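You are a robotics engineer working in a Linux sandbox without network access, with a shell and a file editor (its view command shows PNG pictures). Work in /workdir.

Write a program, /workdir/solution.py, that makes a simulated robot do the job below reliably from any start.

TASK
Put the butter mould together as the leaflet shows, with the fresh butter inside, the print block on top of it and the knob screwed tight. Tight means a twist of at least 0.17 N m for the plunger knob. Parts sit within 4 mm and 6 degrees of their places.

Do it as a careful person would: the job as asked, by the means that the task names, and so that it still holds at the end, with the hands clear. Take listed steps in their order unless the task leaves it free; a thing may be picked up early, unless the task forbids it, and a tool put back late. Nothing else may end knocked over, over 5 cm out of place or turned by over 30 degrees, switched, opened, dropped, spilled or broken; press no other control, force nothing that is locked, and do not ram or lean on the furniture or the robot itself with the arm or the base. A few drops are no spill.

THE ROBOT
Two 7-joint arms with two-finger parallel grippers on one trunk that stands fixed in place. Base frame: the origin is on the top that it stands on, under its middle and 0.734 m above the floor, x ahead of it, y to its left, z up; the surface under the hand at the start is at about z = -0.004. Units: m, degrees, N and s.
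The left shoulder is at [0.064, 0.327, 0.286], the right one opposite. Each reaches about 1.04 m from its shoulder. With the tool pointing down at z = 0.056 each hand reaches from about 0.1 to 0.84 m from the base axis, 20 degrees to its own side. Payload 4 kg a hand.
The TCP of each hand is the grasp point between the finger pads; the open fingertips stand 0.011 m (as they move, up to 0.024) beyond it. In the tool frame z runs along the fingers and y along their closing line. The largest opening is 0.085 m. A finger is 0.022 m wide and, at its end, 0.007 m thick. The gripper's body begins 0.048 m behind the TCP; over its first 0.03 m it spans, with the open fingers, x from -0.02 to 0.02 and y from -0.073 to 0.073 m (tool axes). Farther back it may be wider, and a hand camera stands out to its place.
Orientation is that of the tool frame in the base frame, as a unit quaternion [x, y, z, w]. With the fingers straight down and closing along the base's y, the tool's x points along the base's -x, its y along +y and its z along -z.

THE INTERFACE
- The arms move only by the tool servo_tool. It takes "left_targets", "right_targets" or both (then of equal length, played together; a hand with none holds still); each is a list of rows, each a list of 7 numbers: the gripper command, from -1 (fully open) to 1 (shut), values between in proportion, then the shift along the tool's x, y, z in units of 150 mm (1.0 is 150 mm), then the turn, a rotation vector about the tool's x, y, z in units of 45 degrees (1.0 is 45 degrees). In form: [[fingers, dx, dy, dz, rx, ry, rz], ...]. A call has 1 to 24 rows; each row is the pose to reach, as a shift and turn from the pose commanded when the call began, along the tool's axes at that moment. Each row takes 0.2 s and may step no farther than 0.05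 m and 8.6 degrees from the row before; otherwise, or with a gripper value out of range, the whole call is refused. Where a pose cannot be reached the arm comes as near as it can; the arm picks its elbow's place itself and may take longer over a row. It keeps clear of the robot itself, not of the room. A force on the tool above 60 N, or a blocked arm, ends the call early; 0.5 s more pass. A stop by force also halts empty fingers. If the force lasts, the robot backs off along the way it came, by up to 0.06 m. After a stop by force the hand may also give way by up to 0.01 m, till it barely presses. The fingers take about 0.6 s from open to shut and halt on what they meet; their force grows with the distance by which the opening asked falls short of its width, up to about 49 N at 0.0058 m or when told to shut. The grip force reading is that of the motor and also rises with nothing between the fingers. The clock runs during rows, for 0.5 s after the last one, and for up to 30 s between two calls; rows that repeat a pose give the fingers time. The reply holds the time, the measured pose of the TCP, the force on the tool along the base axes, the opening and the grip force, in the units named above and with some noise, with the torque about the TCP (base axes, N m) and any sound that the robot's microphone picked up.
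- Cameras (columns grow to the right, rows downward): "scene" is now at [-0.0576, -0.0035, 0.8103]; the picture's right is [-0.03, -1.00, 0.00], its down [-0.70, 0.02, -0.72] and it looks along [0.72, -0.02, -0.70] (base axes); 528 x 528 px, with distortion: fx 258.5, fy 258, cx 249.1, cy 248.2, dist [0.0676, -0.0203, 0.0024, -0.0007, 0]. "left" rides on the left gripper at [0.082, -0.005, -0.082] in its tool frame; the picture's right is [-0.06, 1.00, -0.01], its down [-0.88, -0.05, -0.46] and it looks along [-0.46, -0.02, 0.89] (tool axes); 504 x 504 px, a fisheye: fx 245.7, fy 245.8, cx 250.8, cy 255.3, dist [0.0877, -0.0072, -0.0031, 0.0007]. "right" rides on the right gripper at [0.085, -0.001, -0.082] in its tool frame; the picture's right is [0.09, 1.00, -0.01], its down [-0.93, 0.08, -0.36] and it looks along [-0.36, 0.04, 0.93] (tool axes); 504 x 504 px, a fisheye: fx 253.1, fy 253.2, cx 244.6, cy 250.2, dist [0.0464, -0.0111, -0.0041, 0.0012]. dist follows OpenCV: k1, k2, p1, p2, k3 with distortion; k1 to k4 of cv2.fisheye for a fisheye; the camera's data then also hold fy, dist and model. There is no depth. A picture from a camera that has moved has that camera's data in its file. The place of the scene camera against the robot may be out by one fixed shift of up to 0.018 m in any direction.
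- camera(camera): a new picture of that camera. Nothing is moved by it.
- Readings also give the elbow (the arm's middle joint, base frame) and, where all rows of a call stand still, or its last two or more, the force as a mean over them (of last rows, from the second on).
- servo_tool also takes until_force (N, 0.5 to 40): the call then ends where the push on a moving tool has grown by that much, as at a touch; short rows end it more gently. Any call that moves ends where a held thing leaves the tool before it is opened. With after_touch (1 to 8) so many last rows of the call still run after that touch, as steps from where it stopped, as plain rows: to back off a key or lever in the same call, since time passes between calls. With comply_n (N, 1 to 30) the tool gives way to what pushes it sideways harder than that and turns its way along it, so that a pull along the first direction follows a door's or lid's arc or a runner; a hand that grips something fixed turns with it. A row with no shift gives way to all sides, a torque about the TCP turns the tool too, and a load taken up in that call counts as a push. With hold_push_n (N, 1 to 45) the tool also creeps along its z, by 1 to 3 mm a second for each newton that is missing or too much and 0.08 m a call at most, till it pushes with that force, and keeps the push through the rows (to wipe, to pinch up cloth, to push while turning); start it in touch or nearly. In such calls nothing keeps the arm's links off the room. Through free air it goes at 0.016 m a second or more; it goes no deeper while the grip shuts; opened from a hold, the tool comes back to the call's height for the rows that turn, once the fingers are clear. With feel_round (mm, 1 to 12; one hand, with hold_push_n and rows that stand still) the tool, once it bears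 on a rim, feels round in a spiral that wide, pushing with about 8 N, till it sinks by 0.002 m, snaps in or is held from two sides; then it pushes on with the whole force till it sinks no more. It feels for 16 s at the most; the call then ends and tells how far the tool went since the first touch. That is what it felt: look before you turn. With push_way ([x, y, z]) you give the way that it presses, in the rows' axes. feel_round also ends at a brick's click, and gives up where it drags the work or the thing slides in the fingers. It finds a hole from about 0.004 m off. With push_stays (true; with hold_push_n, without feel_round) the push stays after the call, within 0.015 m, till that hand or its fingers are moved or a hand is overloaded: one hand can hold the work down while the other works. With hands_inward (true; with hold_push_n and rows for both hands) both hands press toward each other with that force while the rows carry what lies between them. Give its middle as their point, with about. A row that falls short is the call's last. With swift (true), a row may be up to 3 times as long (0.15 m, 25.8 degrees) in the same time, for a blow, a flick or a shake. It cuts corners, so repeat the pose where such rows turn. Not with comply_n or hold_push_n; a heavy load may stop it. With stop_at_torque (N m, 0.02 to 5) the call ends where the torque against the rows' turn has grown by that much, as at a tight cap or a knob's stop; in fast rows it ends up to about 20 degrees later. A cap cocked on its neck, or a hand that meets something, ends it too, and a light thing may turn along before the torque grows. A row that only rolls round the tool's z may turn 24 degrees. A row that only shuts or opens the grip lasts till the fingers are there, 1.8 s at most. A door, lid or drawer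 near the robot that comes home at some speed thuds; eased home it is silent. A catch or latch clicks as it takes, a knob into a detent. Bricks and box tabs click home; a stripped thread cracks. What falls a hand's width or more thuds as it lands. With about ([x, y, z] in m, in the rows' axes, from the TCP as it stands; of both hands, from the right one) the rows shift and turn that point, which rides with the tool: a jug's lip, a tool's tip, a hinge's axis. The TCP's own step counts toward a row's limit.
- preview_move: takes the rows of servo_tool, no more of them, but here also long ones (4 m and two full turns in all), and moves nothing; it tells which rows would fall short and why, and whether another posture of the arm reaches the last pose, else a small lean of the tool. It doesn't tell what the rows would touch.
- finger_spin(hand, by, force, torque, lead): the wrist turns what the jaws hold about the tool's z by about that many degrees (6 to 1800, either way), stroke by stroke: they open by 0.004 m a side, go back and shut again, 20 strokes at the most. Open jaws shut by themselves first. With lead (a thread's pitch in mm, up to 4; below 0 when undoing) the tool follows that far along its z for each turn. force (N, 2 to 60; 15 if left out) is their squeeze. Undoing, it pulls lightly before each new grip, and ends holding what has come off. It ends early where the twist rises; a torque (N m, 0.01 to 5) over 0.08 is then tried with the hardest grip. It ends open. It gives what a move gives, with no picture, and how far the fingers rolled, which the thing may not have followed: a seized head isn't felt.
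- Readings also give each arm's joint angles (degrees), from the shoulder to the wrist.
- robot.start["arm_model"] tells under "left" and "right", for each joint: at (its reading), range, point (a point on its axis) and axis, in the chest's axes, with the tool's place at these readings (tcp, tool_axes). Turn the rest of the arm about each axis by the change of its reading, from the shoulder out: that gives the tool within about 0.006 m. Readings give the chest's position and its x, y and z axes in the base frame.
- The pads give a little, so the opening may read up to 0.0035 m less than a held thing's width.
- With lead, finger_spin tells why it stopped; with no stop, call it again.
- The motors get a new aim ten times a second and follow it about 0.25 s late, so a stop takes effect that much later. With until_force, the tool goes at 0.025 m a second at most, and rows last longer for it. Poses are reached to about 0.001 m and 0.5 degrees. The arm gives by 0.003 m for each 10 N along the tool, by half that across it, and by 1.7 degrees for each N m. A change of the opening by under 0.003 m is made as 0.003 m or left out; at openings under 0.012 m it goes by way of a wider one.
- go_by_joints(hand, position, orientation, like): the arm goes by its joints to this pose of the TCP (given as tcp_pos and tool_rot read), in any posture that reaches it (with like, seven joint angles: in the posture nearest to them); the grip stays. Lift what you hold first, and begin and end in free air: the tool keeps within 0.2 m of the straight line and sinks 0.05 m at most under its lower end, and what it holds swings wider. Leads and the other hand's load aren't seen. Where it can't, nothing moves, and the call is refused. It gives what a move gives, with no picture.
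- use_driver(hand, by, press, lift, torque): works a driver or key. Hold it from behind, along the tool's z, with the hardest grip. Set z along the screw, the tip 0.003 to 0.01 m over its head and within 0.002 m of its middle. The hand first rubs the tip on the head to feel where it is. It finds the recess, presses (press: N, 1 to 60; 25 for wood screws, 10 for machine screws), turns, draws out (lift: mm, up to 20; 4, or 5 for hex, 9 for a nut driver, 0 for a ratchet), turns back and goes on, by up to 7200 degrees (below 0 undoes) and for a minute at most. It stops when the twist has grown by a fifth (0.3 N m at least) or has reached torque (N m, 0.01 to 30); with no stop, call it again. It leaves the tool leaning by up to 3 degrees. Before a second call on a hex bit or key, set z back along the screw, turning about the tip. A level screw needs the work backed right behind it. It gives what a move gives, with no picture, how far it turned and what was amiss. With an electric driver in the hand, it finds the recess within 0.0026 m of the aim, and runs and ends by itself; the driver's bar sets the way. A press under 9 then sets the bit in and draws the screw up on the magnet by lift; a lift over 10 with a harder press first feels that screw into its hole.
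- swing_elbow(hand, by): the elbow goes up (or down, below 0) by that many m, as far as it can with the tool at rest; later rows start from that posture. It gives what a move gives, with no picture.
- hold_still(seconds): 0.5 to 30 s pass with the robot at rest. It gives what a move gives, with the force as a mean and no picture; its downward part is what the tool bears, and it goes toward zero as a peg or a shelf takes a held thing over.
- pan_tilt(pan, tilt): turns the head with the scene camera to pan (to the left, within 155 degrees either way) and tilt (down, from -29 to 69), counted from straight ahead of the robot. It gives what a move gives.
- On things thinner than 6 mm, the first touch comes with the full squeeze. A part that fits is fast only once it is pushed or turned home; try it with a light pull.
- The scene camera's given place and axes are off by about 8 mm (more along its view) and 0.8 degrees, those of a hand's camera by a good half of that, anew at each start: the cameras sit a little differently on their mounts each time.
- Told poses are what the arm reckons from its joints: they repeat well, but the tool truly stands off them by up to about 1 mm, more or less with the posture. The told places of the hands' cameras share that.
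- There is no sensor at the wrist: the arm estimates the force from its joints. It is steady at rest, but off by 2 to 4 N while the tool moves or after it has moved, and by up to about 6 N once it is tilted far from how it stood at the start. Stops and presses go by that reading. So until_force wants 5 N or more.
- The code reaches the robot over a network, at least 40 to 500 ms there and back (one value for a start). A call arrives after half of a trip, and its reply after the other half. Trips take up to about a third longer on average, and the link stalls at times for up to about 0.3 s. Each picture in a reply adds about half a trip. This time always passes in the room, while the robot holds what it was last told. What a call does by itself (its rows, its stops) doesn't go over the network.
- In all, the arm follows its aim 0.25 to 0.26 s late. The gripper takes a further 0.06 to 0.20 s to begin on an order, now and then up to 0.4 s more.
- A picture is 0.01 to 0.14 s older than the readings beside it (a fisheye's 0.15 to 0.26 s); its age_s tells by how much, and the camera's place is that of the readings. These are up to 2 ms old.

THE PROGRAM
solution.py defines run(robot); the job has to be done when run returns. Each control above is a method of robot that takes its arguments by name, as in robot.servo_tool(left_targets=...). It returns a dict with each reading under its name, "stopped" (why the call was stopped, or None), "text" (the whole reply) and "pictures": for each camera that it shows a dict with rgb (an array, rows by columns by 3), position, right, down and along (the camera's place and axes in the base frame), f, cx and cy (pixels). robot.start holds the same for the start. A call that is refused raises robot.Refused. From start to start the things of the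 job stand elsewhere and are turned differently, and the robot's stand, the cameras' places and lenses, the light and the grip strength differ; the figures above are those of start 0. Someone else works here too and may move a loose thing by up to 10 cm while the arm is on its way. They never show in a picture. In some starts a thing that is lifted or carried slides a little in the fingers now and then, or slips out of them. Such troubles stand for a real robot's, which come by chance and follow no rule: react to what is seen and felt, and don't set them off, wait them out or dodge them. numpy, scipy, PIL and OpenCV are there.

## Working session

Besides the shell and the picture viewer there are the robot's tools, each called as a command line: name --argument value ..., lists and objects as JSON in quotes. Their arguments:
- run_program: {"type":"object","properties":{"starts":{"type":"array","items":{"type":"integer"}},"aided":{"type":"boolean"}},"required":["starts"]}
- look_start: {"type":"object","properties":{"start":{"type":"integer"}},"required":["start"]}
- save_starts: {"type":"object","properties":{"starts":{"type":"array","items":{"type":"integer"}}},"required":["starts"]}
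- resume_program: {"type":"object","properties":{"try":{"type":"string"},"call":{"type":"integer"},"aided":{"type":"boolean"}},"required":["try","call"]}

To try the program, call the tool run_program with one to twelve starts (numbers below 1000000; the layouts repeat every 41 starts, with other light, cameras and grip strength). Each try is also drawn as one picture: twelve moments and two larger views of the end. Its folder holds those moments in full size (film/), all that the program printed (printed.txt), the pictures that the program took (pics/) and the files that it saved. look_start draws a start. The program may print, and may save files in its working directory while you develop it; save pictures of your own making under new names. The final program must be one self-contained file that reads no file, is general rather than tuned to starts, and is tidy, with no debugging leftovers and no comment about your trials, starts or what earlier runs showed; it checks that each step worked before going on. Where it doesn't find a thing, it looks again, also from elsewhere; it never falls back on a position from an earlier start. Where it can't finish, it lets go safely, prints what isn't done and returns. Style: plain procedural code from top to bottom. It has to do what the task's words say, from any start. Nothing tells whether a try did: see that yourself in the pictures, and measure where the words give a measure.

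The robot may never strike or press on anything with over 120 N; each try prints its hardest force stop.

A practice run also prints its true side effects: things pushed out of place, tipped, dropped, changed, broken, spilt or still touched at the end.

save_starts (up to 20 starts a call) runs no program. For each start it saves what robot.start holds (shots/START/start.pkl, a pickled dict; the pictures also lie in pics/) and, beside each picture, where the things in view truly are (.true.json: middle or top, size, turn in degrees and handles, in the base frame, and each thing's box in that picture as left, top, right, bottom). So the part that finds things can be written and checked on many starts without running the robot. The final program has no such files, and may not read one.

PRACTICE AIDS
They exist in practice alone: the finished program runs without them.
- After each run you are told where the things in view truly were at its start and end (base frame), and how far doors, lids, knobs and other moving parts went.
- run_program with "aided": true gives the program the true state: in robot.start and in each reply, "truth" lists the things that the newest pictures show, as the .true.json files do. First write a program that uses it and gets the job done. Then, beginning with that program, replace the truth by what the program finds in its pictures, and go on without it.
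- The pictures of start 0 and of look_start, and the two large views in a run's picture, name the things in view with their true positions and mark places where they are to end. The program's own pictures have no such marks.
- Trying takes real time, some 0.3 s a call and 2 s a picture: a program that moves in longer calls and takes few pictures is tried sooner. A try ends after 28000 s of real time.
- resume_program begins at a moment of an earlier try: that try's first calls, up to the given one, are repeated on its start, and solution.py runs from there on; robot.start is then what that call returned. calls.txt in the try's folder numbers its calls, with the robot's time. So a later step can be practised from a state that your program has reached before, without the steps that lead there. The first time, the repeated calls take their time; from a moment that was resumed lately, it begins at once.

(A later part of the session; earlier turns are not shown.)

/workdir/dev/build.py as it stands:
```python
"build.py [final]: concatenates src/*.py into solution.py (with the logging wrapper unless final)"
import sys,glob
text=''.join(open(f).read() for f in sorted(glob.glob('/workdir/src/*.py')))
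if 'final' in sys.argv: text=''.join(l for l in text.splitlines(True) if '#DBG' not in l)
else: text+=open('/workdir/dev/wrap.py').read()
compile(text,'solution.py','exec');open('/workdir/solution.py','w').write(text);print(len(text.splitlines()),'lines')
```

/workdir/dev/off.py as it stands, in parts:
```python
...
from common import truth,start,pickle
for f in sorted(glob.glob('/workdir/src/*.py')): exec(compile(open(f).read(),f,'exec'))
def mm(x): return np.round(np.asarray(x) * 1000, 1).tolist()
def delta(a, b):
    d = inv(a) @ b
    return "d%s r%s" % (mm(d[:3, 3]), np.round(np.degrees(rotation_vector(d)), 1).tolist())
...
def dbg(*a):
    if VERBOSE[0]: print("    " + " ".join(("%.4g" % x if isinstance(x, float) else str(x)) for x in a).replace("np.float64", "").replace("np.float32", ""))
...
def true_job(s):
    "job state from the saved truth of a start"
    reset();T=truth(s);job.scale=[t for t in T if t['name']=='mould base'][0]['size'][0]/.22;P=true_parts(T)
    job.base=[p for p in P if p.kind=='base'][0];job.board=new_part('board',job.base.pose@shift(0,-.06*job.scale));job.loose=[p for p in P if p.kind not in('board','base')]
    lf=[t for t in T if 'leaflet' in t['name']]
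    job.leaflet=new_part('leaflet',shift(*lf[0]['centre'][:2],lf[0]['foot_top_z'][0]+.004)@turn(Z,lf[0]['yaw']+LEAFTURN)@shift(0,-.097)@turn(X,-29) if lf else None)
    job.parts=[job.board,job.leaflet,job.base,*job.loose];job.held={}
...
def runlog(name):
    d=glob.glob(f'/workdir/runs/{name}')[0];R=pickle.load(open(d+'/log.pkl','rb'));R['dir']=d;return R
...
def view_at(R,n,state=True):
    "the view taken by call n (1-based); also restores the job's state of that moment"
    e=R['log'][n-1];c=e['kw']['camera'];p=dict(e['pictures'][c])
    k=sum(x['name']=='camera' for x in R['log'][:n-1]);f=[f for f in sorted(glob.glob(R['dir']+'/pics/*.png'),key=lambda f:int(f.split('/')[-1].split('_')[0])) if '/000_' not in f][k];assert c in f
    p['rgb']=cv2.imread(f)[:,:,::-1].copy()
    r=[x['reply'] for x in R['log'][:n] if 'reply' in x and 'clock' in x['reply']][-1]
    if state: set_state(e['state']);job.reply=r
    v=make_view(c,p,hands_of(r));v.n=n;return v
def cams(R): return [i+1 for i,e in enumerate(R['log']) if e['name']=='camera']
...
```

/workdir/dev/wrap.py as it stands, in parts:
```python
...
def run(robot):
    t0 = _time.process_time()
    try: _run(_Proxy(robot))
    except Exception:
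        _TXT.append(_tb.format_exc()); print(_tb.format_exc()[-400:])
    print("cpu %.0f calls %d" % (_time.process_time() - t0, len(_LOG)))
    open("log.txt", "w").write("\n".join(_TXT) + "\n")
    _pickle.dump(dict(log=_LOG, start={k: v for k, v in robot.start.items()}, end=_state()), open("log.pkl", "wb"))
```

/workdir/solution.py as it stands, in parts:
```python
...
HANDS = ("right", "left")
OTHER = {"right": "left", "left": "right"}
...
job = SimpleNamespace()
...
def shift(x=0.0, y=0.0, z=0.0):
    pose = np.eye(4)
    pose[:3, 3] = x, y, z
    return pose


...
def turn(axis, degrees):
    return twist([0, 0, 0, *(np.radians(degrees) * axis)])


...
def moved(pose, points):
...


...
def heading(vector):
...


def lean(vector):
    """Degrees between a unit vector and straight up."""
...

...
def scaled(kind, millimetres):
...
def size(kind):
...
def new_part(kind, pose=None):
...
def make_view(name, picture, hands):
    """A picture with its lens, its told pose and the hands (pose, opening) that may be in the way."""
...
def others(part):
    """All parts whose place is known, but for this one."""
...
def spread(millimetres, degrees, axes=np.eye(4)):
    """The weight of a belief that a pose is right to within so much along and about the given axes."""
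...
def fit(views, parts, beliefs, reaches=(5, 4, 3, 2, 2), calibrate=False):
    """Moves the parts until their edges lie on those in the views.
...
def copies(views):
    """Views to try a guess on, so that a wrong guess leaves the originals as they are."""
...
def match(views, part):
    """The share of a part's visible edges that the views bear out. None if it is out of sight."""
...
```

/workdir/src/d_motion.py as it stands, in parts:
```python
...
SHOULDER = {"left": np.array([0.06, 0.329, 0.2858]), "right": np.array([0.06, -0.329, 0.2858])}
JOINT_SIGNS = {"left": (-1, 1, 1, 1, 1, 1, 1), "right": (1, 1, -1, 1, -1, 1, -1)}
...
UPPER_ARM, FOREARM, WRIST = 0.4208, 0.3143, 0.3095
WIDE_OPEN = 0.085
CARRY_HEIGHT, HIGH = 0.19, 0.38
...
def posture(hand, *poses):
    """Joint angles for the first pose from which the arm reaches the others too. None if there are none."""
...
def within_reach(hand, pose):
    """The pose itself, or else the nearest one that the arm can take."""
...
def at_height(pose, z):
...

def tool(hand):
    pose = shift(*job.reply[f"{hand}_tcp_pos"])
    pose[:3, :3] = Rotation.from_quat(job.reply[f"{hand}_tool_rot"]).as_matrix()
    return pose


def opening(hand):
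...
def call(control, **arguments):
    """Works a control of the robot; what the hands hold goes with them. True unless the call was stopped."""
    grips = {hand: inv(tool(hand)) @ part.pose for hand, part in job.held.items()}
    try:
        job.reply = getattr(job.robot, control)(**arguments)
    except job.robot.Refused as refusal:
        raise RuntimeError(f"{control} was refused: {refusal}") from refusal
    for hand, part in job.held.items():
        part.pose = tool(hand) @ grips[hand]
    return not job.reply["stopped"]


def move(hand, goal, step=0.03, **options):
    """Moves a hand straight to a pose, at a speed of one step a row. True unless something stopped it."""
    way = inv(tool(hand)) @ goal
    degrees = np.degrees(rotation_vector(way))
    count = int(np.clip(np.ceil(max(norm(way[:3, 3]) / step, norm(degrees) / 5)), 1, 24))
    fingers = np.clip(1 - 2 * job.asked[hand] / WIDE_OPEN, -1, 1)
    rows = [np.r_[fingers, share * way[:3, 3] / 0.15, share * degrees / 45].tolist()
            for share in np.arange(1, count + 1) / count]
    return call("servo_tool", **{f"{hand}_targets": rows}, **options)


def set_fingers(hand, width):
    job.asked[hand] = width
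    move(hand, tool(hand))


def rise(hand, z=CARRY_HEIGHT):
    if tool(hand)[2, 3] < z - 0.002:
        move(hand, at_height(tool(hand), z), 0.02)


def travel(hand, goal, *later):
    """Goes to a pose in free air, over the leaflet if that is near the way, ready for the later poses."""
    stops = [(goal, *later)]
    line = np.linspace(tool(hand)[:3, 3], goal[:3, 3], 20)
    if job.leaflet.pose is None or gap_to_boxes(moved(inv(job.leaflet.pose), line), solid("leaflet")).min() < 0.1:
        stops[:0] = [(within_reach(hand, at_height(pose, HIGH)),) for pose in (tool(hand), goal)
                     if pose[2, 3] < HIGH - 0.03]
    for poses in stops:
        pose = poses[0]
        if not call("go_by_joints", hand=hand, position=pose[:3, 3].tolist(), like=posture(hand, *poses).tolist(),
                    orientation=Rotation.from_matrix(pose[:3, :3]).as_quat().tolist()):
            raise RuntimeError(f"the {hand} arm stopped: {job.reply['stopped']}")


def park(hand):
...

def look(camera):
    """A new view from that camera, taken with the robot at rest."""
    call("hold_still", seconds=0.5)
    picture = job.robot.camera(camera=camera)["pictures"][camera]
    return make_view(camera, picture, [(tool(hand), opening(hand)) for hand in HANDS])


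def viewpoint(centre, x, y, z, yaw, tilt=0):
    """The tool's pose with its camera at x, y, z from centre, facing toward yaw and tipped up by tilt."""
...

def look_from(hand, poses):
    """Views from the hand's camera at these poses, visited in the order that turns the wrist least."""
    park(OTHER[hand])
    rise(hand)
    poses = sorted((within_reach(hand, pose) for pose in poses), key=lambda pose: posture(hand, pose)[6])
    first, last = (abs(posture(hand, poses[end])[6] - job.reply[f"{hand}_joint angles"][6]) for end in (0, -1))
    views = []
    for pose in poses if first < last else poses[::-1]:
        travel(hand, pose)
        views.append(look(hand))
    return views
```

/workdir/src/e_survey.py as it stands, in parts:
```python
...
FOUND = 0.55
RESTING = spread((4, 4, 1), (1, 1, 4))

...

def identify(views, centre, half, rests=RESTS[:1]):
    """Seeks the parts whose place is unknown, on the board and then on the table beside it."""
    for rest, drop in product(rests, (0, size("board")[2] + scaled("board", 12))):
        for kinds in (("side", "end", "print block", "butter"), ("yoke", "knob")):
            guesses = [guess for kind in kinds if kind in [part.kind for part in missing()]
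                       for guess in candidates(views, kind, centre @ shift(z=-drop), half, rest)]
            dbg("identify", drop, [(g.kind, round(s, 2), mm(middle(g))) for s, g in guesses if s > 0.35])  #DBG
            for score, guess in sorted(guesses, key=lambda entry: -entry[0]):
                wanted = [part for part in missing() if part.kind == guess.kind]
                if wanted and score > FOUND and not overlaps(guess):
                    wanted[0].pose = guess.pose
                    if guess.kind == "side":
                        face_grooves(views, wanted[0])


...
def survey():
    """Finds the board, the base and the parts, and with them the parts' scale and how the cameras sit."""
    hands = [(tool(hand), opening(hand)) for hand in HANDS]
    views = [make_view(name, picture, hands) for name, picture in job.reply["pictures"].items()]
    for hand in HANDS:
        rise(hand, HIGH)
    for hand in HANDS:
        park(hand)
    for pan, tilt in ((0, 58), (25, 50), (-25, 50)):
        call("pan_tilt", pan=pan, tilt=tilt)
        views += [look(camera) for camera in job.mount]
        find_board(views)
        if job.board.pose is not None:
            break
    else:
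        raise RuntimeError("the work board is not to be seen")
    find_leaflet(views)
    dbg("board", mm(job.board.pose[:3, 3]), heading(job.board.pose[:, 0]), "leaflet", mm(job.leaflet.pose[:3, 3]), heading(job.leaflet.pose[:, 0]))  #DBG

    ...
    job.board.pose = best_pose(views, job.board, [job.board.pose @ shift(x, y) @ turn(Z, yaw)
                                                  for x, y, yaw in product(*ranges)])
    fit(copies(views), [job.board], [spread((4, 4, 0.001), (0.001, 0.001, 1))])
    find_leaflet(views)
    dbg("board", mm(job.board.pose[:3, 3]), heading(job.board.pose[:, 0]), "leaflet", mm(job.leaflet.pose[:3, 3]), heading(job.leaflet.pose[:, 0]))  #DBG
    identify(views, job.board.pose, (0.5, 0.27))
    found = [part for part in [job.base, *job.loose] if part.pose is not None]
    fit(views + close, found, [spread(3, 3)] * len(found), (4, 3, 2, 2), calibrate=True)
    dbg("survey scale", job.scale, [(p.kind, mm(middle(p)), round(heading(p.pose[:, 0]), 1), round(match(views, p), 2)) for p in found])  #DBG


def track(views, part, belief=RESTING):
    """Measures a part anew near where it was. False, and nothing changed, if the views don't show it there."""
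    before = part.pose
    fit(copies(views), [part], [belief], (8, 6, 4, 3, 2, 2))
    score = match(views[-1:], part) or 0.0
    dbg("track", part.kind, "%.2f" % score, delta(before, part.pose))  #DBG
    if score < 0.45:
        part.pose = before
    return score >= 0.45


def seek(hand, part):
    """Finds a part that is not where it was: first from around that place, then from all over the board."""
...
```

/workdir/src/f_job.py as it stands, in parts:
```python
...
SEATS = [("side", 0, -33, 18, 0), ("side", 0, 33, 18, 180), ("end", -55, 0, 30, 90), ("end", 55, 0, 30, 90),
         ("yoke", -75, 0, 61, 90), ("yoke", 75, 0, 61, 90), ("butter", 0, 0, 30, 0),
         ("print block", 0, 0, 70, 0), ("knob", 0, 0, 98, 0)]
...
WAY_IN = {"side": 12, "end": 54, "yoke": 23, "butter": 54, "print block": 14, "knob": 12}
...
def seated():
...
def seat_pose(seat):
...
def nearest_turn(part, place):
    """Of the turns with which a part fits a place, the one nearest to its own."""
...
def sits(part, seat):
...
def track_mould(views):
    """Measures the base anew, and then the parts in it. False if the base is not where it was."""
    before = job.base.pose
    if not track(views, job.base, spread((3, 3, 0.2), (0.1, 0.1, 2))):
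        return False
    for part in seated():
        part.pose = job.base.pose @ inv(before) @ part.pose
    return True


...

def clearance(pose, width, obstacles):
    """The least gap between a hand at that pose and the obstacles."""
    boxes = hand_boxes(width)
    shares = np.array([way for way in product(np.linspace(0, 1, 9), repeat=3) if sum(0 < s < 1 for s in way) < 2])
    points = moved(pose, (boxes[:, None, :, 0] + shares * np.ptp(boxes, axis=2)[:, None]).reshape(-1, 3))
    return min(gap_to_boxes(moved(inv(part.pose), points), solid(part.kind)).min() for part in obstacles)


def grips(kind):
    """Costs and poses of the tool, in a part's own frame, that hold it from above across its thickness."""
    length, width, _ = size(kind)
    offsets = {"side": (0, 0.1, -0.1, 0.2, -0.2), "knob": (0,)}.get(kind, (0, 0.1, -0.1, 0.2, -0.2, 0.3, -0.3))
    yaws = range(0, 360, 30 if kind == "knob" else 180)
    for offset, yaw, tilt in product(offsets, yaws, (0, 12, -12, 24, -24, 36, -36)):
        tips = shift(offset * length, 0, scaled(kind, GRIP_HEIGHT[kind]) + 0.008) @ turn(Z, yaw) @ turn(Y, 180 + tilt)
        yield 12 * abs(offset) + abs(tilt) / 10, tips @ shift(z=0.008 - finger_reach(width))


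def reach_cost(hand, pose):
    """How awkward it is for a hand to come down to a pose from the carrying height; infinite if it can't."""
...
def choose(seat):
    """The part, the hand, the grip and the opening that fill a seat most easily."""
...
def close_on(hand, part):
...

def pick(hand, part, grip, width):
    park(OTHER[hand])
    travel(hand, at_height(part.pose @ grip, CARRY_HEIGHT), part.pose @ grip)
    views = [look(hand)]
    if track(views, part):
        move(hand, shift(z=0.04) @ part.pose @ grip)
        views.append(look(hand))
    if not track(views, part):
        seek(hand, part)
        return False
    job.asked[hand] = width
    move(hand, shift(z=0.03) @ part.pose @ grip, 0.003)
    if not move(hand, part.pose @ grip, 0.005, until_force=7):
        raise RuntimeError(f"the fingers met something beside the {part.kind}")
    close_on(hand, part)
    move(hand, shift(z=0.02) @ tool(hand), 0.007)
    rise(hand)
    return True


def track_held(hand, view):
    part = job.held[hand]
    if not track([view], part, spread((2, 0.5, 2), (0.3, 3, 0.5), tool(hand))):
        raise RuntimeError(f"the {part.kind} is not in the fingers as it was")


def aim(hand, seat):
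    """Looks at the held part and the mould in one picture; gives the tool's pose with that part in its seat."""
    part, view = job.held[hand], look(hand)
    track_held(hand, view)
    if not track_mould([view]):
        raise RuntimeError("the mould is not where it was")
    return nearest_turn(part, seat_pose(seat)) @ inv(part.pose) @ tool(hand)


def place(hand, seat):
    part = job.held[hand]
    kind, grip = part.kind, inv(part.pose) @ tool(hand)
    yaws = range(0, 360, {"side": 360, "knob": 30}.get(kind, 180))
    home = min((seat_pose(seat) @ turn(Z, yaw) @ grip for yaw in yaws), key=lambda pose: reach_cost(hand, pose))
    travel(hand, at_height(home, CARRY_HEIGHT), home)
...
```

```bash
cd /workdir && python3 - <<'E'
def sub(p,a,b):
    p='/workdir/src/'+p;t=open(p).read();assert t.count(a)==1,(p,a,t.count(a));open(p,'w').write(t.replace(a,b))
open('/workdir/dev/ed.py','w').write('''def sub(p,a,b):
    p='/workdir/src/'+p;t=open(p).read();assert t.count(a)==1,(p,a,t.count(a));open(p,'w').write(t.replace(a,b))
''')
sub('d_motion.py','''        part.pose = tool(hand) @ grips[hand]
    return not job.reply["stopped"]
''','''        part.pose = tool(hand) @ grips[hand]
    for hand in HANDS:
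        if job.reply["stopped"] or control == "finger_spin" or norm((tool(hand) - job.aimed[hand])[:, 3]) > 0.006:
            job.aimed[hand] = tool(hand)
    if job.held and "left the tool" in str(job.reply["stopped"]):
        raise RuntimeError("a part slipped out of the fingers")
    return not job.reply["stopped"]
''')
sub('d_motion.py','''    way = inv(tool(hand)) @ goal
''','''    way, job.aimed[hand] = inv(job.aimed[hand]) @ goal, goal
''')
sub('d_motion.py','''    move(hand, tool(hand))
''','''    move(hand, job.aimed[hand])
''')
sub('d_motion.py','''at_height(tool(hand), z), 0.02)''','''at_height(job.aimed[hand], z), 0.02)''')
sub('d_motion.py','''        pose = poses[0]
''','''        pose = job.aimed[hand] = poses[0]
''')
sub('d_motion.py','''def look_from(''','''def skeleton(hand, pose):
    """Points along the middle of the forearm and the hand."""
    swing, pitch = np.radians(posture(hand, within_reach(hand, pose)) * JOINT_SIGNS[hand])[:2]
    elbow = SHOULDER[hand] + Rotation.from_euler("ZY", [swing, pitch]).apply(UPPER_ARM * Z)
    wrist = moved(pose, -WRIST * Z)
    return np.vstack([np.linspace(elbow, wrist, 8), np.linspace(wrist, pose[:3, 3], 8)])


def watch(hand, point, route):
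    """Brings the idle hand's camera to bear on a point, clear of the poses on the other hand's route."""
    ends = [skeleton(OTHER[hand], pose) for pose in (tool(OTHER[hand]), *route)]
    swept = np.vstack([np.linspace(a, b, 10).reshape(-1, 3) for a, b in zip(ends, ends[1:])])
    for distance, bearing in product((0.34, 0.39, 0.44), (60, 45, 75, 90, 30, 105)):
        centre = shift(*point[:2]) @ turn(Z, bearing * np.sign(SHOULDER[hand][1]))
        pose = viewpoint(centre, distance, 0, 0.28, 180, 32)
        if (posture(hand, pose) is not None and clearance(pose, WIDE_OPEN, [job.leaflet]) > 0.05
                and norm(swept[:, None] - skeleton(hand, pose), axis=2).min() > 0.21):
            if norm((tool(hand) - pose)[:, 3]) > 0.02:
                rise(hand)
                travel(hand, pose)
            return
    park(hand)


def look_from(''')
t=open('/workdir/src/f_job.py').read()
a=t.index('def clearance(');b=t.index('def grips(')
sub('d_motion.py','def tool(hand)',t[a:b]+'def tool(hand)');sub('f_job.py',t[a:b],'')
sub('d_motion.py','''def look(camera):
    """A new view from that camera, taken with the robot at rest."""
    call("hold_still", seconds=0.5)
    picture = job.robot.camera(camera=camera)["pictures"][camera]
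    return make_view(camera, picture, [(tool(hand), opening(hand)) for hand in HANDS])
''','''def look(*cameras):
    """New views from these cameras, taken with the robot at rest."""
    call("hold_still", seconds=0.5)
    hands = [(tool(hand), opening(hand)) for hand in HANDS]
    return [make_view(camera, job.robot.camera(camera=camera)["pictures"][camera], hands) for camera in cameras]
''')
sub('d_motion.py','views.append(look(hand))','views += look(hand)')
sub('e_survey.py','views += [look(camera) for camera in job.mount]','views += look(*job.mount)')
sub('e_survey.py','RESTING = spread((4, 4, 1), (1, 1, 4))','RESTING = spread((4, 4, 0.05), (0.05, 0.05, 4))')
sub('e_survey.py','''    dbg("survey scale"''','''    for part in found:
        settle(part)
    dbg("survey scale"''')
sub('e_survey.py','''def identify(''','''def settle(part):
    """A part that nearly stands on the board does stand on it."""
    level = job.base.pose[2, 3]
    if lean(part.pose[:3, 2]) < 3.5 and abs(part.pose[2, 3] - level) < 0.003:
        part.pose = shift(*moved(part.pose, 0.7 * size(part.kind)[2] * Z)[:2], level) @ turn(Z, heading(part.pose[:, 0]))


def identify(''')
sub('e_survey.py','''    fit(copies(views), [part], [belief], (8, 6, 4, 3, 2, 2))
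    score = match(views[-1:], part) or 0.0
    dbg("track", part.kind, "%.2f" % score, delta(before, part.pose))  #DBG
    if score < 0.45:
        part.pose = before
    return score >= 0.45
''','''    views = copies(views)
    fit(views, [part], [belief], (8, 6, 4, 3, 2, 2))
    score = match(views, part) or 0.0
    dbg("track", part.kind, ["%.2f" % (match([v], part) or -1) for v in views], delta(before, part.pose))  #DBG
    if score < 0.35:
        part.pose = before
    return score >= 0.35
''')
t=open('/workdir/src/f_job.py').read()
a=t.index('def pick(');
t=t[:a]+'''def pick(hand, part, grip, width):
    travel(hand, at_height(part.pose @ grip, CARRY_HEIGHT), part.pose @ grip)
    there = track(look(hand), part)
    if there:
        move(hand, shift(z=0.04) @ part.pose @ grip)
        there = track(look(hand), part)
    if not there:
        seek(hand, part)
        return False
    job.asked[hand] = width
    move(hand, shift(z=0.03) @ part.pose @ grip, 0.003)
    if not move(hand, part.pose @ grip, 0.005, until_force=7):
        raise RuntimeError(f"the fingers met something beside the {part.kind}")
    close_on(hand, part)
    move(hand, shift(z=0.02) @ job.aimed[hand], 0.007)
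    rise(hand)
    return True


def aim(hand, seat):
    """Looks at the held part and the mould with both hands; gives the tool's pose with that part in its seat."""
    part, views = job.held[hand], look(*HANDS)
    if not track_mould(views):
        raise RuntimeError("the mould is not where it was")
    if not track(views, part, spread((3, 0.5, 3), (0.1, 4, 0.2), tool(hand))):
        raise RuntimeError(f"the {part.kind} is not in the fingers as it was")
    return nearest_turn(part, seat_pose(seat)) @ inv(part.pose) @ tool(hand)


def place(hand, seat):
    part = job.held[hand]
    kind, grip = part.kind, inv(part.pose) @ tool(hand)
    yaws = range(0, 360, {"side": 360, "knob": 30}.get(kind, 180))
    home = min((seat_pose(seat) @ turn(Z, yaw) @ grip for yaw in yaws), key=lambda pose: reach_cost(hand, pose))
    travel(hand, at_height(home, CARRY_HEIGHT), home)
    watch(OTHER[hand], seat_pose(seat)[:3, 3], [home])
    way_in, width = scaled(kind, WAY_IN[kind]), size(kind)[1]
    move(hand, shift(z=way_in + 0.008) @ aim(hand, seat), 0.02)
    home = aim(hand, seat)
    move(hand, shift(z=way_in + 0.003) @ home, 0.004)
    while min(clearance(home, width + play, others(part)) for play in (0, 0.008)) < 0.001:
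        home = shift(z=0.0005) @ home
    move(hand, shift(z=-0.0005) @ home, 0.002, until_force=7)
    dbg("placed", kind, delta(home, tool(hand)), "part", delta(nearest_turn(part, seat_pose(seat)), part.pose))  #DBG
    look(*HANDS)
    del job.held[hand]
    if kind == "knob":
        call("finger_spin", hand=hand, by=1800, lead=2, torque=0.25)
    set_fingers(hand, width + 0.008)
    move(hand, shift(z=0.04) @ job.aimed[hand], 0.01)
    set_fingers(hand, WIDE_OPEN)
    views = look(*HANDS)
    track_mould(views)
    part.pose = nearest_turn(part, seat_pose(seat))
    if not (track(views, part, spread(2, 2)) and sits(part, seat)):
        print("NOT SEATED", seat)
    part.seat = seat
    rise(hand)


def run(robot):
    job.robot, job.reply, job.held, job.asked = robot, robot.start, {}, dict.fromkeys(HANDS, WIDE_OPEN)
    job.aimed = {hand: tool(hand) for hand in HANDS}
    job.scale, job.mount = 0.97, dict.fromkeys((*HANDS, "scene"), np.eye(4))
    job.board, job.leaflet, job.base = new_part("board"), new_part("leaflet"), new_part("base")
    job.loose = [new_part(seat[0]) for seat in SEATS]
    job.parts = [job.board, job.leaflet, job.base, *job.loose]
    survey()
    for seat in SEATS:
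        for _ in range(3):
            part, hand, grip, width = choose(seat)
            watch(OTHER[hand], seat_pose(seat)[:3, 3], [part.pose @ grip, seat_pose(seat) @ grip])
            try:
                if pick(hand, part, grip, width):
                    place(hand, seat)
                    break
            except RuntimeError as trouble:
                print(trouble)
                if "slipped" not in str(trouble):
                    raise
                job.held.clear()
                rise(hand)
                set_fingers(hand, WIDE_OPEN)
                seek(hand, part)
                if lean(part.pose[:3, 2]) > 15:
                    raise
    for hand in HANDS:
        park(hand)
'''
open('/workdir/src/f_job.py','w').write(t)
sub('f_job.py','''    for part in seated():
        part.pose = job.base.pose @ inv(before) @ part.pose
''','''    fit(views, [job.base], [spread((1, 1, 0.05), (0.01, 0.01, 1))], (2, 2))
    for part in seated():
        part.pose = job.base.pose @ inv(before) @ part.pose
''')
sub('f_job.py','spread((3, 3, 0.2), (0.1, 0.1, 2))','spread((3, 3, 0.05), (0.01, 0.01, 2))')
E
sed -i 's/print(_tb.format_exc()\[-400:\])/print(_tb.format_exc().strip().split("\\n")[-1][:200])/' dev/wrap.py; python3 dev/build.py
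```

```text
1105 lines
```

run_program --starts '[0,2,5,12]' --aided true

```text
start 0: the program ran to its end; ended at 492 s after 275 calls; force stops 0; side effects: none; picture: runs/008_start0/film.png
truly, at the start (base frame, m): mould base middle [0.431, 0.012, 0.023], turned 85.0 degrees; long mould side middle [0.367, -0.251, 0.041], turned 85.0 degrees; short mould end middle [0.477, -0.192, 0.035], turned -95.0 degrees; yoke middle [0.574, -0.121, 0.023], turned 168.0 degrees; long mould side middle [0.416, 0.283, 0.041], turned 85.0 degrees; short mould end middle [0.513, 0.204, 0.035], turned -95.0 degrees; yoke middle [0.501, 0.368, 0.023], turned -82.0 degrees; block of fresh butter middle [0.591, -0.24, 0.028], turned 132.0 degrees; print block middle [0.618, 0.076, 0.028], turned 173.0 degrees; plunger knob middle [0.638, 0.212, 0.026], turned -149.0 degrees; black work board middle [0.49, 0.007, 0.008], turned 85.0 degrees; butter mould leaflet middle [0.179, 0.009, 0.129], turned 81.0 degrees
truly, at the end (base frame, m): mould base middle [0.431, 0.012, 0.023], turned 85.0 degrees; long mould side middle [0.463, 0.009, 0.059], turned 85.0 degrees; short mould end middle [0.426, -0.042, 0.065], turned -95.0 degrees; yoke middle [0.425, -0.062, 0.084], turned 85.0 degrees; long mould side middle [0.398, 0.015, 0.059], turned -95.0 degrees; short mould end middle [0.436, 0.066, 0.065], turned -95.0 degrees; yoke middle [0.438, 0.087, 0.084], turned -95.0 degrees; block of fresh butter middle [0.618, -0.168, 0.033], turned 140.0 degrees; print block middle [0.618, 0.076, 0.028], turned 173.0 degrees; plunger knob middle [0.638, 0.212, 0.026], turned -149.0 degrees; black work board middle [0.49, 0.007, 0.008], turned 85.0 degrees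; butter mould leaflet middle [0.179, 0.009, 0.129], turned 81.0 degrees
NOT SEATED ('yoke', -75, 0, 61, 90)
the butter is not in the fingers as it was
RuntimeError: the butter is not in the fingers as it was
cpu 18 calls 275

start 2: the program ran to its end; ended at 207 s after 94 calls; force stops 0; side effects: none; picture: runs/008_start2/film.png
truly, at the start (base frame, m): mould base middle [0.49, 0.007, 0.019], turned 83.0 degrees; long mould side middle [0.42, -0.25, 0.037], turned 83.0 degrees; short mould end middle [0.53, -0.194, 0.031], turned 83.0 degrees; yoke middle [0.489, -0.268, 0.019], turned -82.0 degrees; long mould side middle [0.483, 0.273, 0.037], turned 83.0 degrees; short mould end middle [0.576, 0.193, 0.031], turned -97.0 degrees; yoke middle [0.549, 0.344, 0.019], turned 4.0 degrees; block of fresh butter middle [0.635, -0.075, 0.024], turned -61.0 degrees; print block middle [0.676, 0.105, 0.024], turned 53.0 degrees; plunger knob middle [0.685, 0.198, 0.022], turned -90.0 degrees; butter mould leaflet middle [0.233, 0.005, 0.125], turned 86.0 degrees; black work board middle [0.548, 0.0, 0.004], turned 83.0 degrees
truly, at the end (base frame, m): mould base middle [0.49, 0.007, 0.019], turned 83.0 degrees; long mould side middle [0.42, -0.25, 0.037], turned 83.0 degrees; short mould end middle [0.53, -0.194, 0.031], turned 83.0 degrees; yoke middle [0.489, -0.268, 0.019], turned -82.0 degrees; long mould side middle [0.522, 0.003, 0.054], turned 83.0 degrees; short mould end middle [0.576, 0.193, 0.031], turned -97.0 degrees; yoke middle [0.549, 0.344, 0.019], turned 4.0 degrees; block of fresh butter middle [0.635, -0.075, 0.024], turned -61.0 degrees; print block middle [0.676, 0.105, 0.024], turned 53.0 degrees; plunger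 knob middle [0.685, 0.198, 0.022], turned -90.0 degrees; black work board middle [0.548, 0.0, 0.004], turned 83.0 degrees; butter mould leaflet middle [0.233, 0.005, 0.125], turned 86.0 degrees
RuntimeError: no hand can take a side
cpu 15 calls 94

start 5: the program ran to its end; ended at 654 s after 363 calls; force stops 0; side effects: none; picture: runs/008_start5/film.png
truly, at the start (base frame, m): mould base middle [0.397, 0.038, 0.02], turned 51.0 degrees; long mould side middle [0.197, -0.147, 0.038], turned 51.0 degrees; short mould end middle [0.322, -0.158, 0.032], turned -129.0 degrees; yoke middle [0.322, -0.23, 0.02], turned -84.0 degrees; long mould side middle [0.535, 0.274, 0.038], turned 51.0 degrees; short mould end middle [0.581, 0.147, 0.032], turned -127.0 degrees; yoke middle [0.725, 0.168, 0.02], turned -59.0 degrees; block of fresh butter middle [0.44, -0.251, 0.025], turned 118.0 degrees; print block middle [0.64, -0.014, 0.025], turned -67.0 degrees; plunger knob middle [0.582, -0.078, 0.023], turned 141.0 degrees; black work board middle [0.444, 0.001, 0.005], turned 51.0 degrees; butter mould leaflet middle [0.226, 0.222, 0.125], turned 57.0 degrees
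truly, at the end (base frame, m): mould base middle [0.397, 0.038, 0.02], turned 51.0 degrees; long mould side middle [0.371, 0.06, 0.056], turned -129.0 degrees; short mould end middle [0.432, 0.082, 0.062], turned -129.0 degrees; yoke middle [0.444, 0.097, 0.082], turned -129.0 degrees; long mould side middle [0.423, 0.018, 0.056], turned 51.0 degrees; short mould end middle [0.362, -0.004, 0.062], turned -130.0 degrees; yoke middle [0.35, -0.02, 0.082], turned -129.0 degrees; print block middle [0.396, 0.038, 0.095], turned -130.0 degrees; plunger knob middle [0.396, 0.038, 0.126], turned -55.0 degrees; butter mould leaflet middle [0.226, 0.222, 0.125], turned 57.0 degrees
NOT SEATED ('yoke', 75, 0, 61, 90)
NOT SEATED ('butter', 0, 0, 30, 0)
NOT SEATED ('knob', 0, 0, 98, 0)
cpu 19 calls 363

start 12: the program ran to its end; ended at 414 s after 277 calls; force stops 0; side effects: none; picture: runs/008_start12/film.png
truly, at the start (base frame, m): mould base middle [0.478, -0.038, 0.023], turned 94.0 degrees; long mould side middle [0.456, -0.302, 0.041], turned 94.0 degrees; short mould end middle [0.553, -0.228, 0.035], turned 96.0 degrees; yoke middle [0.593, -0.288, 0.023], turned 49.0 degrees; long mould side middle [0.424, 0.22, 0.041], turned 94.0 degrees; short mould end middle [0.529, 0.159, 0.035], turned -86.0 degrees; yoke middle [0.497, 0.306, 0.023], turned 119.0 degrees; block of fresh butter middle [0.63, 0.014, 0.028], turned 91.0 degrees; print block middle [0.679, -0.217, 0.028], turned 96.0 degrees; plunger knob middle [0.592, 0.141, 0.027], turned -2.0 degrees; butter mould leaflet middle [0.231, -0.078, 0.13], turned 98.0 degrees; black work board middle [0.536, -0.035, 0.009], turned 94.0 degrees
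truly, at the end (base frame, m): mould base middle [0.478, -0.038, 0.023], turned 94.0 degrees; long mould side middle [0.51, -0.036, 0.058], turned 93.0 degrees; short mould end middle [0.482, -0.091, 0.064], turned 94.0 degrees; yoke middle [0.483, -0.11, 0.083], turned 93.0 degrees; long mould side middle [0.446, -0.04, 0.058], turned -86.0 degrees; short mould end middle [0.476, 0.015, 0.064], turned -86.0 degrees; yoke middle [0.475, 0.031, 0.088], turned 93.0 degrees; block of fresh butter middle [0.63, 0.013, 0.028], turned 91.0 degrees; print block middle [0.679, -0.217, 0.028], turned 96.0 degrees; plunger knob middle [0.592, 0.141, 0.027], turned -2.0 degrees; black work board middle [0.536, -0.035, 0.009], turned 94.0 degrees; butter mould leaflet middle [0.231, -0.078, 0.13], turned 98.0 degrees
the butter is not in the fingers as it was
RuntimeError: the butter is not in the fingers as it was
cpu 17 calls 277
```

```bash
cd /workdir; grep -v camera runs/008_start5/log.txt | sed -n "/choose ('yoke', 75/,\$p" | cut -c1-520
```

```text
    choose ('yoke', 75, 0, 61, 90) right cost 0.58 [321.2, -230.6, 19.5] d[-0.0, 0.0, 42.6] r[0.0, 180.0, 0.0] 0.038
228 t390.6 go_by l  p[558.6, 295.7, 254.5] F[0.8, 2.3, 1.8] w85.2 g0.1 q[-10, 43, 1, 62, -25, 98, -47]
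229 t393.3 go_by r  p[320.8, -231.0, 189.8] F[0.2, -2.8, 0.9] w85.2 g0.1 q[18, 6, -3, 125, 0, 49, -15]
    track yoke ['0.97'] d[0.1, -0.1, -0.0] r[-0.0, 0.0, -0.3]
232 t396.7 servo r  p[320.6, -230.8, 86.9] F[0.0, -2.3, 1.4] w85.2 g0.1
    track yoke ['0.90'] d[0.1, 0.0, -0.0] r[-0.0, 0.0, 0.0]
235 t399.9 servo r  p[320.8, -230.3, 76.9] F[0.0, -1.8, 0.8] w38.4 g0.1
236 t401.8 servo r {'until_force': 7} p[321.1, -230.4, 46.8] F[-0.8, -0.7, 2.9] w38.4 g0.0
237 t403.2 servo r  p[321.1, -230.5, 46.9] F[-0.7, -0.8, 3.0] w17.6 g0.1
238 t404.6 servo r  p[321.0, -230.5, 46.9] F[-0.9, -0.6, 3.6] w14.0 g58.7
    grip yoke 14 14 58.7
239 t406.0 servo r  p[321.7, -230.7, 67.8] F[-1.4, -2.3, 0.8] w14.0 g58.6
240 t408.2 servo r  p[320.8, -230.6, 190.7] F[-0.2, -1.8, 0.5] w14.0 g58.9
241 t412.8 go_by r  p[443.7, 95.9, 189.4] F[0.9, -2.9, -0.2] w14.0 g58.5 q[49, 41, 2, 68, -1, 71, -86]
    track base ['0.83', '0.89'] d[-0.5, 0.3, -0.0] r[-0.0, 0.0, -0.1]
    track yoke ['0.69', '0.60'] d[0.4, 0.2, -1.0] r[-0.0, 0.1, 0.1]
245 t416.2 servo r  p[444.0, 96.6, 140.6] F[-0.5, -1.1, 1.1] w14.0 g58.7
    track base ['0.87', '0.90'] d[-0.2, 0.1, -0.0] r[-0.0, -0.0, 0.0]
    track yoke ['0.79', '0.48'] d[-0.7, 0.1, -2.9] r[-0.0, 2.9, 0.0]
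249 t419.4 servo r  p[445.1, 95.3, 137.2] F[0.3, -1.5, 0.5] w14.0 g58.4
250 t422.8 servo r {'until_force': 7} p[445.1, 95.6, 113.1] F[-1.6, -2.1, 1.3] w14.0 g58.9
    placed yoke d[-0.1, -0.2, 0.6] r[0.0, 0.0, -0.2] part d[0.1, -0.2, 1.4] r[-0.0, 0.0, 0.2]
254 t426.0 servo r  p[445.1, 95.6, 113.1] F[-1.7, -2.1, 1.5] w22.8 g0.1
255 t427.8 servo r  p[445.3, 95.2, 153.8] F[0.5, -1.6, -0.6] w22.8 g0.0
256 t429.3 servo r  p[445.2, 95.1, 153.3] F[0.6, -1.6, -0.7] w85.2 g0.0
    track base ['0.90', '0.87'] d[0.3, -0.3, -0.0] r[-0.0, 0.0, -0.0]
    track yoke ['0.77', '0.50'] d[0.0, -0.3, -5.2] r[-0.5, 0.3, -0.0]
    sits ('yoke', 75, 0, 61, 90) d[0.0, -0.3, -5.2] r[-0.5, 0.3, -0.0]
260 t432.6 servo r  p[444.8, 95.2, 190.1] F[0.2, -2.7, -0.8] w85.2 g0.0
    choose ('butter', 0, 0, 30, 0) right cost 0.29 [439.4, -252.1, 24.5] d[-0.0, 0.0, 46.8] r[0.0, 180.0, 0.0] 0.075
261 t435.0 go_by l  p[468.8, 308.8, 254.6] F[0.3, 3.3, 2.9] w85.2 g0.1 q[-17, 27, 0, 90, -27, 82, -50]
262 t437.7 go_by r  p[439.3, -252.1, 190.2] F[1.1, -0.4, 1.2] w85.2 g0.0 q[11, 18, 0, 108, 0, 54, -74]
    track butter ['0.65'] d[0.3, -0.5, 0.0] r[0.0, -0.0, 0.2]
265 t440.9 servo r  p[439.3, -251.8, 91.2] F[-1.1, -0.9, 1.7] w85.2 g0.1
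    track butter ['0.72'] d[0.1, 0.5, 0.0] r[0.0, 0.0, -0.2]
268 t444.1 servo r  p[439.1, -251.8, 80.8] F[-1.0, -1.7, 1.6] w75.2 g0.1
269 t446.0 servo r {'until_force': 7} p[438.6, -251.8, 51.1] F[0.7, -1.1, 1.9] w75.2 g0.0
270 t447.2 servo r  p[438.6, -251.8, 51.1] F[0.5, -1.2, 1.9] w55.2 g0.1
271 t448.4 servo r  p[439.0, -251.5, 51.3] F[1.9, -0.2, 1.5] w50.8 g1.4
    grip butter 51 50.8 1.4
272 t449.7 servo r  p[438.7, -251.9, 71.0] F[-0.6, -1.7, -1.1] w50.4 g0.3
273 t451.7 servo r  p[439.5, -251.6, 189.3] F[-0.2, -2.0, -1.0] w50.4 g0.6
274 t456.5 go_by r  p[396.4, 38.1, 189.9] F[-1.0, -1.9, 0.2] w50.4 g0.5 q[47, 32, -1, 86, 1, 63, 3]
275 t458.3 go_by l  p[511.1, 236.8, 254.9] F[1.0, 1.0, 1.6] w85.2 g0.0 q[-5, 35, 0, 76, -25, 89, -50]
    track base ['0.95', '0.84'] d[0.1, -0.2, -0.0] r[0.0, 0.0, -0.0]
    track butter ['0.89', '0.65'] d[0.4, 0.2, -1.0] r[-0.0, 0.5, -0.2]
279 t461.7 servo r  p[396.4, 38.1, 143.9] F[0.2, -2.7, -0.8] w50.4 g0.7
    track base ['0.96', '0.88'] d[-0.2, -0.1, -0.0] r[0.0, 0.0, 0.0]
    track butter ['0.92', '0.45'] d[0.3, 0.1, -0.4] r[-0.0, -0.4, -0.0]
283 t465.0 servo r  p[396.4, 38.6, 139.2] F[1.1, -2.6, -1.4] w50.4 g0.3
284 t469.4 servo r {'until_force': 7} p[396.3, 38.2, 110.0] F[-0.5, -1.4, 0.2] w50.4 g0.6
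    placed butter d[-0.3, -0.4, 1.1] r[-0.2, -0.1, -0.0] part d[0.4, -0.2, 27.4] r[0.2, -0.1, 0.0]
288 t472.6 servo r  p[396.4, 38.9, 110.7] F[0.0, -1.2, 1.5] w59.6 g0.1
289 t474.3 servo r  p[397.0, 38.4, 150.6] F[-0.3, -2.1, -0.1] w59.2 g0.1
290 t475.7 servo r  p[396.9, 38.3, 150.6] F[-0.3, -2.1, -0.1] w85.2 g0.2
    track base ['0.99', '0.85'] d[0.1, 0.1, -0.0] r[0.0, 0.0, 0.0]
    track butter ['0.41', '0.99'] d[3.8, -0.8, -5.8] r[-0.7, -3.5, -0.6]
    sits ('butter', 0, 0, 30, 0) d[3.8, -0.8, -5.8] r[-0.7, -3.5, -0.6]
294 t478.9 servo r  p[396.6, 37.7, 190.3] F[0.7, -2.1, 0.9] w85.2 g0.1
    choose ('print block', 0, 0, 70, 0) left cost 0.28 [640.5, -14.5, 18.5] d[-0.0, 0.0, 35.9] r[0.0, 180.0, 0.0] 0.077
295 t483.4 go_by r  p[396.9, -191.8, 254.3] F[-0.1, -2.2, 1.4] w85.2 g0.0 q[-3, 11, 2, 114, -37, 63, -66]
296 t488.7 go_by l  p[640.4, -14.2, 189.8] F[-0.1, 3.1, 0.9] w85.2 g0.1 q[30, 59, -2, 32, 1, 89, 36]
    track print block ['0.97'] d[-0.1, -0.3, 0.0] r[-0.0, 0.0, 0.1]
299 t491.9 servo l  p[641.5, -14.4, 80.2] F[1.1, 2.4, 2.0] w85.2 g0.1
    track print block ['0.91'] d[0.3, 0.1, 0.0] r[-0.0, -0.0, -0.0]
302 t495.0 servo l  p[641.1, -14.2, 69.7] F[-1.0, 2.2, 0.9] w77.2 g0.1
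303 t497.0 servo l {'until_force': 7} p[640.3, -14.2, 39.9] F[0.8, 2.6, 1.9] w77.2 g0.1
304 t498.2 servo l  p[640.4, -14.2, 40.3] F[0.7, 2.8, 2.0] w57.2 g0.0
305 t500.1 servo l  p[640.6, -13.9, 40.6] F[1.0, 1.3, 1.2] w52.8 g57.9
    grip print block 53 52.8 57.9
306 t501.4 servo l  p[640.2, -14.3, 60.3] F[0.0, 2.2, 0.0] w52.8 g58.2
307 t503.6 servo l  p[640.3, -14.1, 189.4] F[0.7, 2.7, -1.1] w52.8 g58.3
308 t507.4 go_by l  p[396.4, 37.8, 189.9] F[1.3, 1.7, 0.9] w52.8 g58.5 q[41, 25, 0, 97, 0, 58, 88]
309 t510.1 go_by r  p[511.2, -160.5, 254.2] F[-0.4, -4.0, 1.7] w85.2 g0.0 q[2, 35, -1, 76, -28, 85, -56]
    track base ['0.81', '0.86'] d[0.6, -0.2, -0.0] r[0.0, 0.0, 0.0]
    track print block ['0.56', '0.83'] d[0.6, 0.0, -0.1] r[-0.0, 0.0, -0.2]
313 t513.6 servo l  p[397.1, 37.9, 132.3] F[0.3, 0.8, 1.2] w52.8 g58.2
    track base ['0.80', '0.99'] d[-0.3, 0.3, -0.0] r[0.0, -0.0, -0.0]
    track print block ['0.75', '0.82'] d[-0.4, -0.1, 0.6] r[-0.0, 0.1, -0.0]
317 t516.8 servo l  p[396.7, 38.2, 126.8] F[-1.0, 2.8, 1.0] w52.8 g58.2
318 t519.4 servo l {'until_force': 7} p[396.7, 38.1, 110.6] F[-0.6, 2.2, 3.5] w52.8 g57.7
    placed print block d[0.1, 0.1, -0.0] r[-0.0, 0.2, 0.2] part d[-0.2, 0.1, 0.5] r[0.0, 0.2, -0.2]
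322 t522.7 servo l  p[396.6, 38.3, 110.5] F[-0.6, 2.4, 3.2] w62.0 g0.2
323 t524.2 servo l  p[396.9, 38.2, 150.6] F[-1.2, 2.7, 1.3] w62.0 g0.0
324 t525.4 servo l  p[396.9, 38.1, 150.3] F[-1.3, 2.7, 1.4] w84.8 g0.1
    track base ['0.81', '0.99'] d[0.0, -0.0, 0.0] r[0.0, -0.0, 0.0]
    track print block ['0.74', '0.91'] d[-0.0, 0.4, 0.4] r[0.4, -0.2, -0.2]
    sits ('print block', 0, 0, 70, 0) d[-0.0, 0.4, 0.4] r[0.4, -0.2, -0.2]
328 t528.7 servo l  p[396.6, 38.2, 190.0] F[1.7, 2.3, 1.0] w84.8 g0.0
    choose ('knob', 0, 0, 98, 0) right cost 0.17 [581.8, -78.1, 22.9] d[-0.0, -0.0, 41.4] r[-90.0, 155.9, 0.0] 0.058
329 t536.7 go_by l  p[511.3, 236.7, 254.7] F[0.9, 3.4, 2.8] w84.8 g0.1 q[-4, 35, 2, 76, -26, 89, -49]
330 t541.2 go_by r  p[582.0, -78.4, 190.2] F[-1.3, -2.1, -0.1] w85.2 g0.1 q[25, 42, -1, 66, 1, 72, 14]
    track knob ['0.75'] d[0.2, -0.2, -0.0] r[0.0, 0.0, -0.1]
333 t544.4 servo r  p[581.7, -77.6, 85.9] F[-1.5, -2.0, 1.4] w85.2 g0.1
    track knob ['0.68'] d[-0.0, 0.1, -0.0] r[-0.0, -0.0, 0.6]
336 t547.6 servo r  p[581.7, -78.2, 75.9] F[-0.9, -1.5, 1.4] w58.4 g0.0
337 t549.5 servo r {'until_force': 7} p[582.1, -78.4, 45.4] F[0.1, -2.1, 1.9] w58.4 g0.2
338 t550.7 servo r  p[582.0, -78.5, 45.5] F[0.3, -1.9, 1.8] w38.4 g0.0
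339 t552.1 servo r  p[582.0, -78.4, 45.6] F[0.1, -1.8, 2.2] w33.2 g58.8
    grip knob 34 33.2 58.8
340 t553.4 servo r  p[581.4, -77.4, 66.5] F[-0.1, -1.5, -1.1] w33.2 g58.1
341 t555.6 servo r  p[581.8, -78.5, 190.3] F[0.5, -2.2, -0.1] w33.2 g58.9
342 t557.6 go_by r  p[396.5, 37.9, 190.3] F[0.1, -3.2, 0.5] w33.2 g58.7 q[46, 31, -1, 86, 0, 62, 4]
    track base ['0.97', '0.91'] d[-0.3, -0.2, -0.0] r[0.0, 0.0, -0.1]
    track knob ['0.60', '0.61'] d[0.3, 1.4, -1.0] r[0.3, -0.2, 0.0]
346 t560.9 servo r  p[396.9, 38.4, 164.8] F[0.0, -3.6, 1.3] w33.2 g58.9
    track base ['1.00', '0.90'] d[0.1, 0.1, -0.0] r[0.0, 0.0, 0.0]
    track knob ['0.47', '0.56'] d[-0.1, 0.1, -0.9] r[-0.2, 0.1, -0.0]
350 t564.2 servo r  p[397.1, 38.3, 161.2] F[-0.6, -3.2, 1.4] w33.2 g58.6
351 t566.4 servo r {'until_force': 7} p[397.7, 38.8, 154.5] F[-0.6, -3.9, 4.2] w33.2 g58.3 ["stopped in row 7 (right hand): the force on the tool changed by as much as was asked; the commanded pose now lies on the row's line, as far along as the tool got"]
    placed knob d[0.3, 0.1, -8.6] r[-0.1, 0.3, -0.0] part d[-0.5, -0.3, 8.6] r[-0.2, 0.2, 0.0]
355 t633.9 finge r {'by': 1800, 'lead': 2, 'torque': 0.25} p[395.2, 37.9, 152.6] F[-0.8, -2.1, 1.7] w48.4 g0.1 q[80, 43, 55, 91, -38, 66, -175] ['fingers rolled: 930.0', 'strokes: 6']
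356 t635.1 servo r  p[395.2, 37.9, 152.5] F[-0.8, -2.0, 1.6] w42.4 g0.1
357 t636.8 servo r  p[395.0, 38.2, 192.3] F[-0.5, -3.6, 0.1] w42.4 g0.0
358 t638.2 servo r  p[395.1, 38.2, 192.4] F[-0.3, -3.6, 0.0] w85.2 g0.1
    track base ['0.97', '0.92'] d[0.1, 0.3, 0.0] r[0.0, 0.0, 0.0]
    track knob ['0.68', '0.43'] d[-1.3, -1.4, 2.9] r[-2.0, 2.5, -0.0]
    sits ('knob', 0, 0, 98, 0) d[-1.3, -1.4, 2.9] r[-2.0, 2.5, 0.0]
362 t650.0 go_by r  p[419.7, -440.3, 380.0] F[0.3, -1.1, 1.4] w85.2 g0.0 q[-15, 8, 3, 84, -1, 88, 1]
363 t653.4 go_by l  p[419.4, 480.0, 380.6] F[1.5, 1.7, 0.0] w84.8 g0.0 q[-20, 10, 4, 82, -1, 88, 1]
```

```bash
cd /workdir && for s in 0 12; do grep -v camera runs/008_start$s/log.txt | sed -n "/choose ('butter/,/Traceback/p" | tail -n 12 | cut -c1-200; done; grep -v camera runs/008_start2/log.txt | grep "identify\|survey" | cut -c1-700
```

```text
    track butter ['0.72'] d[0.4, -0.0, 0.0] r[0.0, 0.0, -0.1]
266 t475.9 servo r  p[591.4, -241.0, 84.0] F[0.4, -2.6, -0.6] w75.2 g0.0
267 t478.1 servo r {'until_force': 7} p[591.0, -241.1, 53.9] F[0.3, -1.7, -0.8] w75.2 g0.1
268 t479.5 servo r  p[591.2, -241.1, 54.1] F[0.7, -1.4, -0.8] w55.3 g0.0
269 t480.7 servo r  p[591.2, -241.0, 54.1] F[0.7, -1.2, -0.8] w50.3 g0.9
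    grip butter 50.7 50.3 0.9
270 t482.1 servo r  p[591.6, -241.0, 74.3] F[0.9, -1.5, -0.7] w50.3 g0.6
271 t484.2 servo r  p[591.1, -240.8, 189.8] F[1.0, -1.7, -2.7] w50.0 g0.3
272 t490.1 go_by r  p[430.6, 11.9, 189.9] F[1.3, -1.4, -1.1] w50.0 g0.0 q[41, 32, -3, 85, 2, 63, 41] ['heard: thud']
    track base ['0.99', '0.90'] d[0.1, -0.3, 0.0] r[0.0, 0.0, -0.1]
    track butter ['0.14', '0.02'] d[4.8, -0.5, -7.9] r[0.0, -3.9, 0.0]
Traceback (most recent call last):
267 t400.4 servo r  p[630.6, 13.6, 85.2] F[0.2, -1.5, 0.3] w74.0 g0.1
268 t402.2 servo r {'until_force': 7} p[630.4, 13.7, 55.0] F[-0.3, -0.1, -0.1] w74.0 g0.2
269 t403.4 servo r  p[630.6, 13.7, 55.8] F[-0.2, 0.2, -0.9] w54.0 g0.1
270 t404.4 servo r  p[630.6, 13.7, 55.8] F[-0.1, 0.2, -0.8] w49.1 g0.7
    grip butter 49.5 49.1 0.7
271 t405.6 servo r  p[630.8, 13.2, 75.8] F[1.8, -0.8, -2.7] w48.8 g0.1
272 t407.4 servo r  p[630.7, 13.4, 189.6] F[0.0, -1.3, -0.2] w48.8 g0.1
273 t410.2 go_by r  p[478.3, -38.5, 189.8] F[1.9, 0.7, 0.1] w48.8 g0.0 q[35, 33, 0, 83, 0, 64, 59]
274 t413.1 go_by l  p[593.7, 160.5, 254.5] F[-0.1, -2.9, 0.9] w84.8 g0.1 q[2, 47, -1, 54, -27, 95, -61]
    track base ['0.93', '0.77'] d[0.2, -0.3, -0.0] r[0.0, -0.0, 0.1]
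    track butter ['0.02', '0.02'] d[3.7, 0.1, -4.7] r[0.0, -3.5, -0.0]
Traceback (most recent call last):
```

```bash
cd /workdir && cat > solution.py <<'E'
def show(r):
    known = ("clock", "left_", "right_", "chest", "head", "left joints allow")
    print(r["clock"], r["right_tcp_pos"], r["right_wrist_force"], r["right_torque"], r["right_gripper_width"], r["right_finger_force"], r["right_joint angles"], [l for l in r["text"].split("\n") if not l.startswith(known)], [k for k in r if not k.startswith(known)])
def run(robot):
    for i in range(3):
        r = robot.finger_spin(hand="right", by=1800, lead=2, torque=0.25); show(r)
        robot.camera(camera="left")
    show(robot.servo_tool(right_targets=[[1,0,0,0,0,0,0]]*2))
    show(robot.hold_still(seconds=1))
    for i in range(4):
        show(robot.servo_tool(right_targets=[[1,0,0,0,0,0,1/45]]*3))
    show(robot.servo_tool(right_targets=[[-1,0,0,0,0,0,0],[-1,0,0,-.2,0,0,0],[-1,0,0,-.4,0,0,0]]))
E
```

```text
(no output)
```

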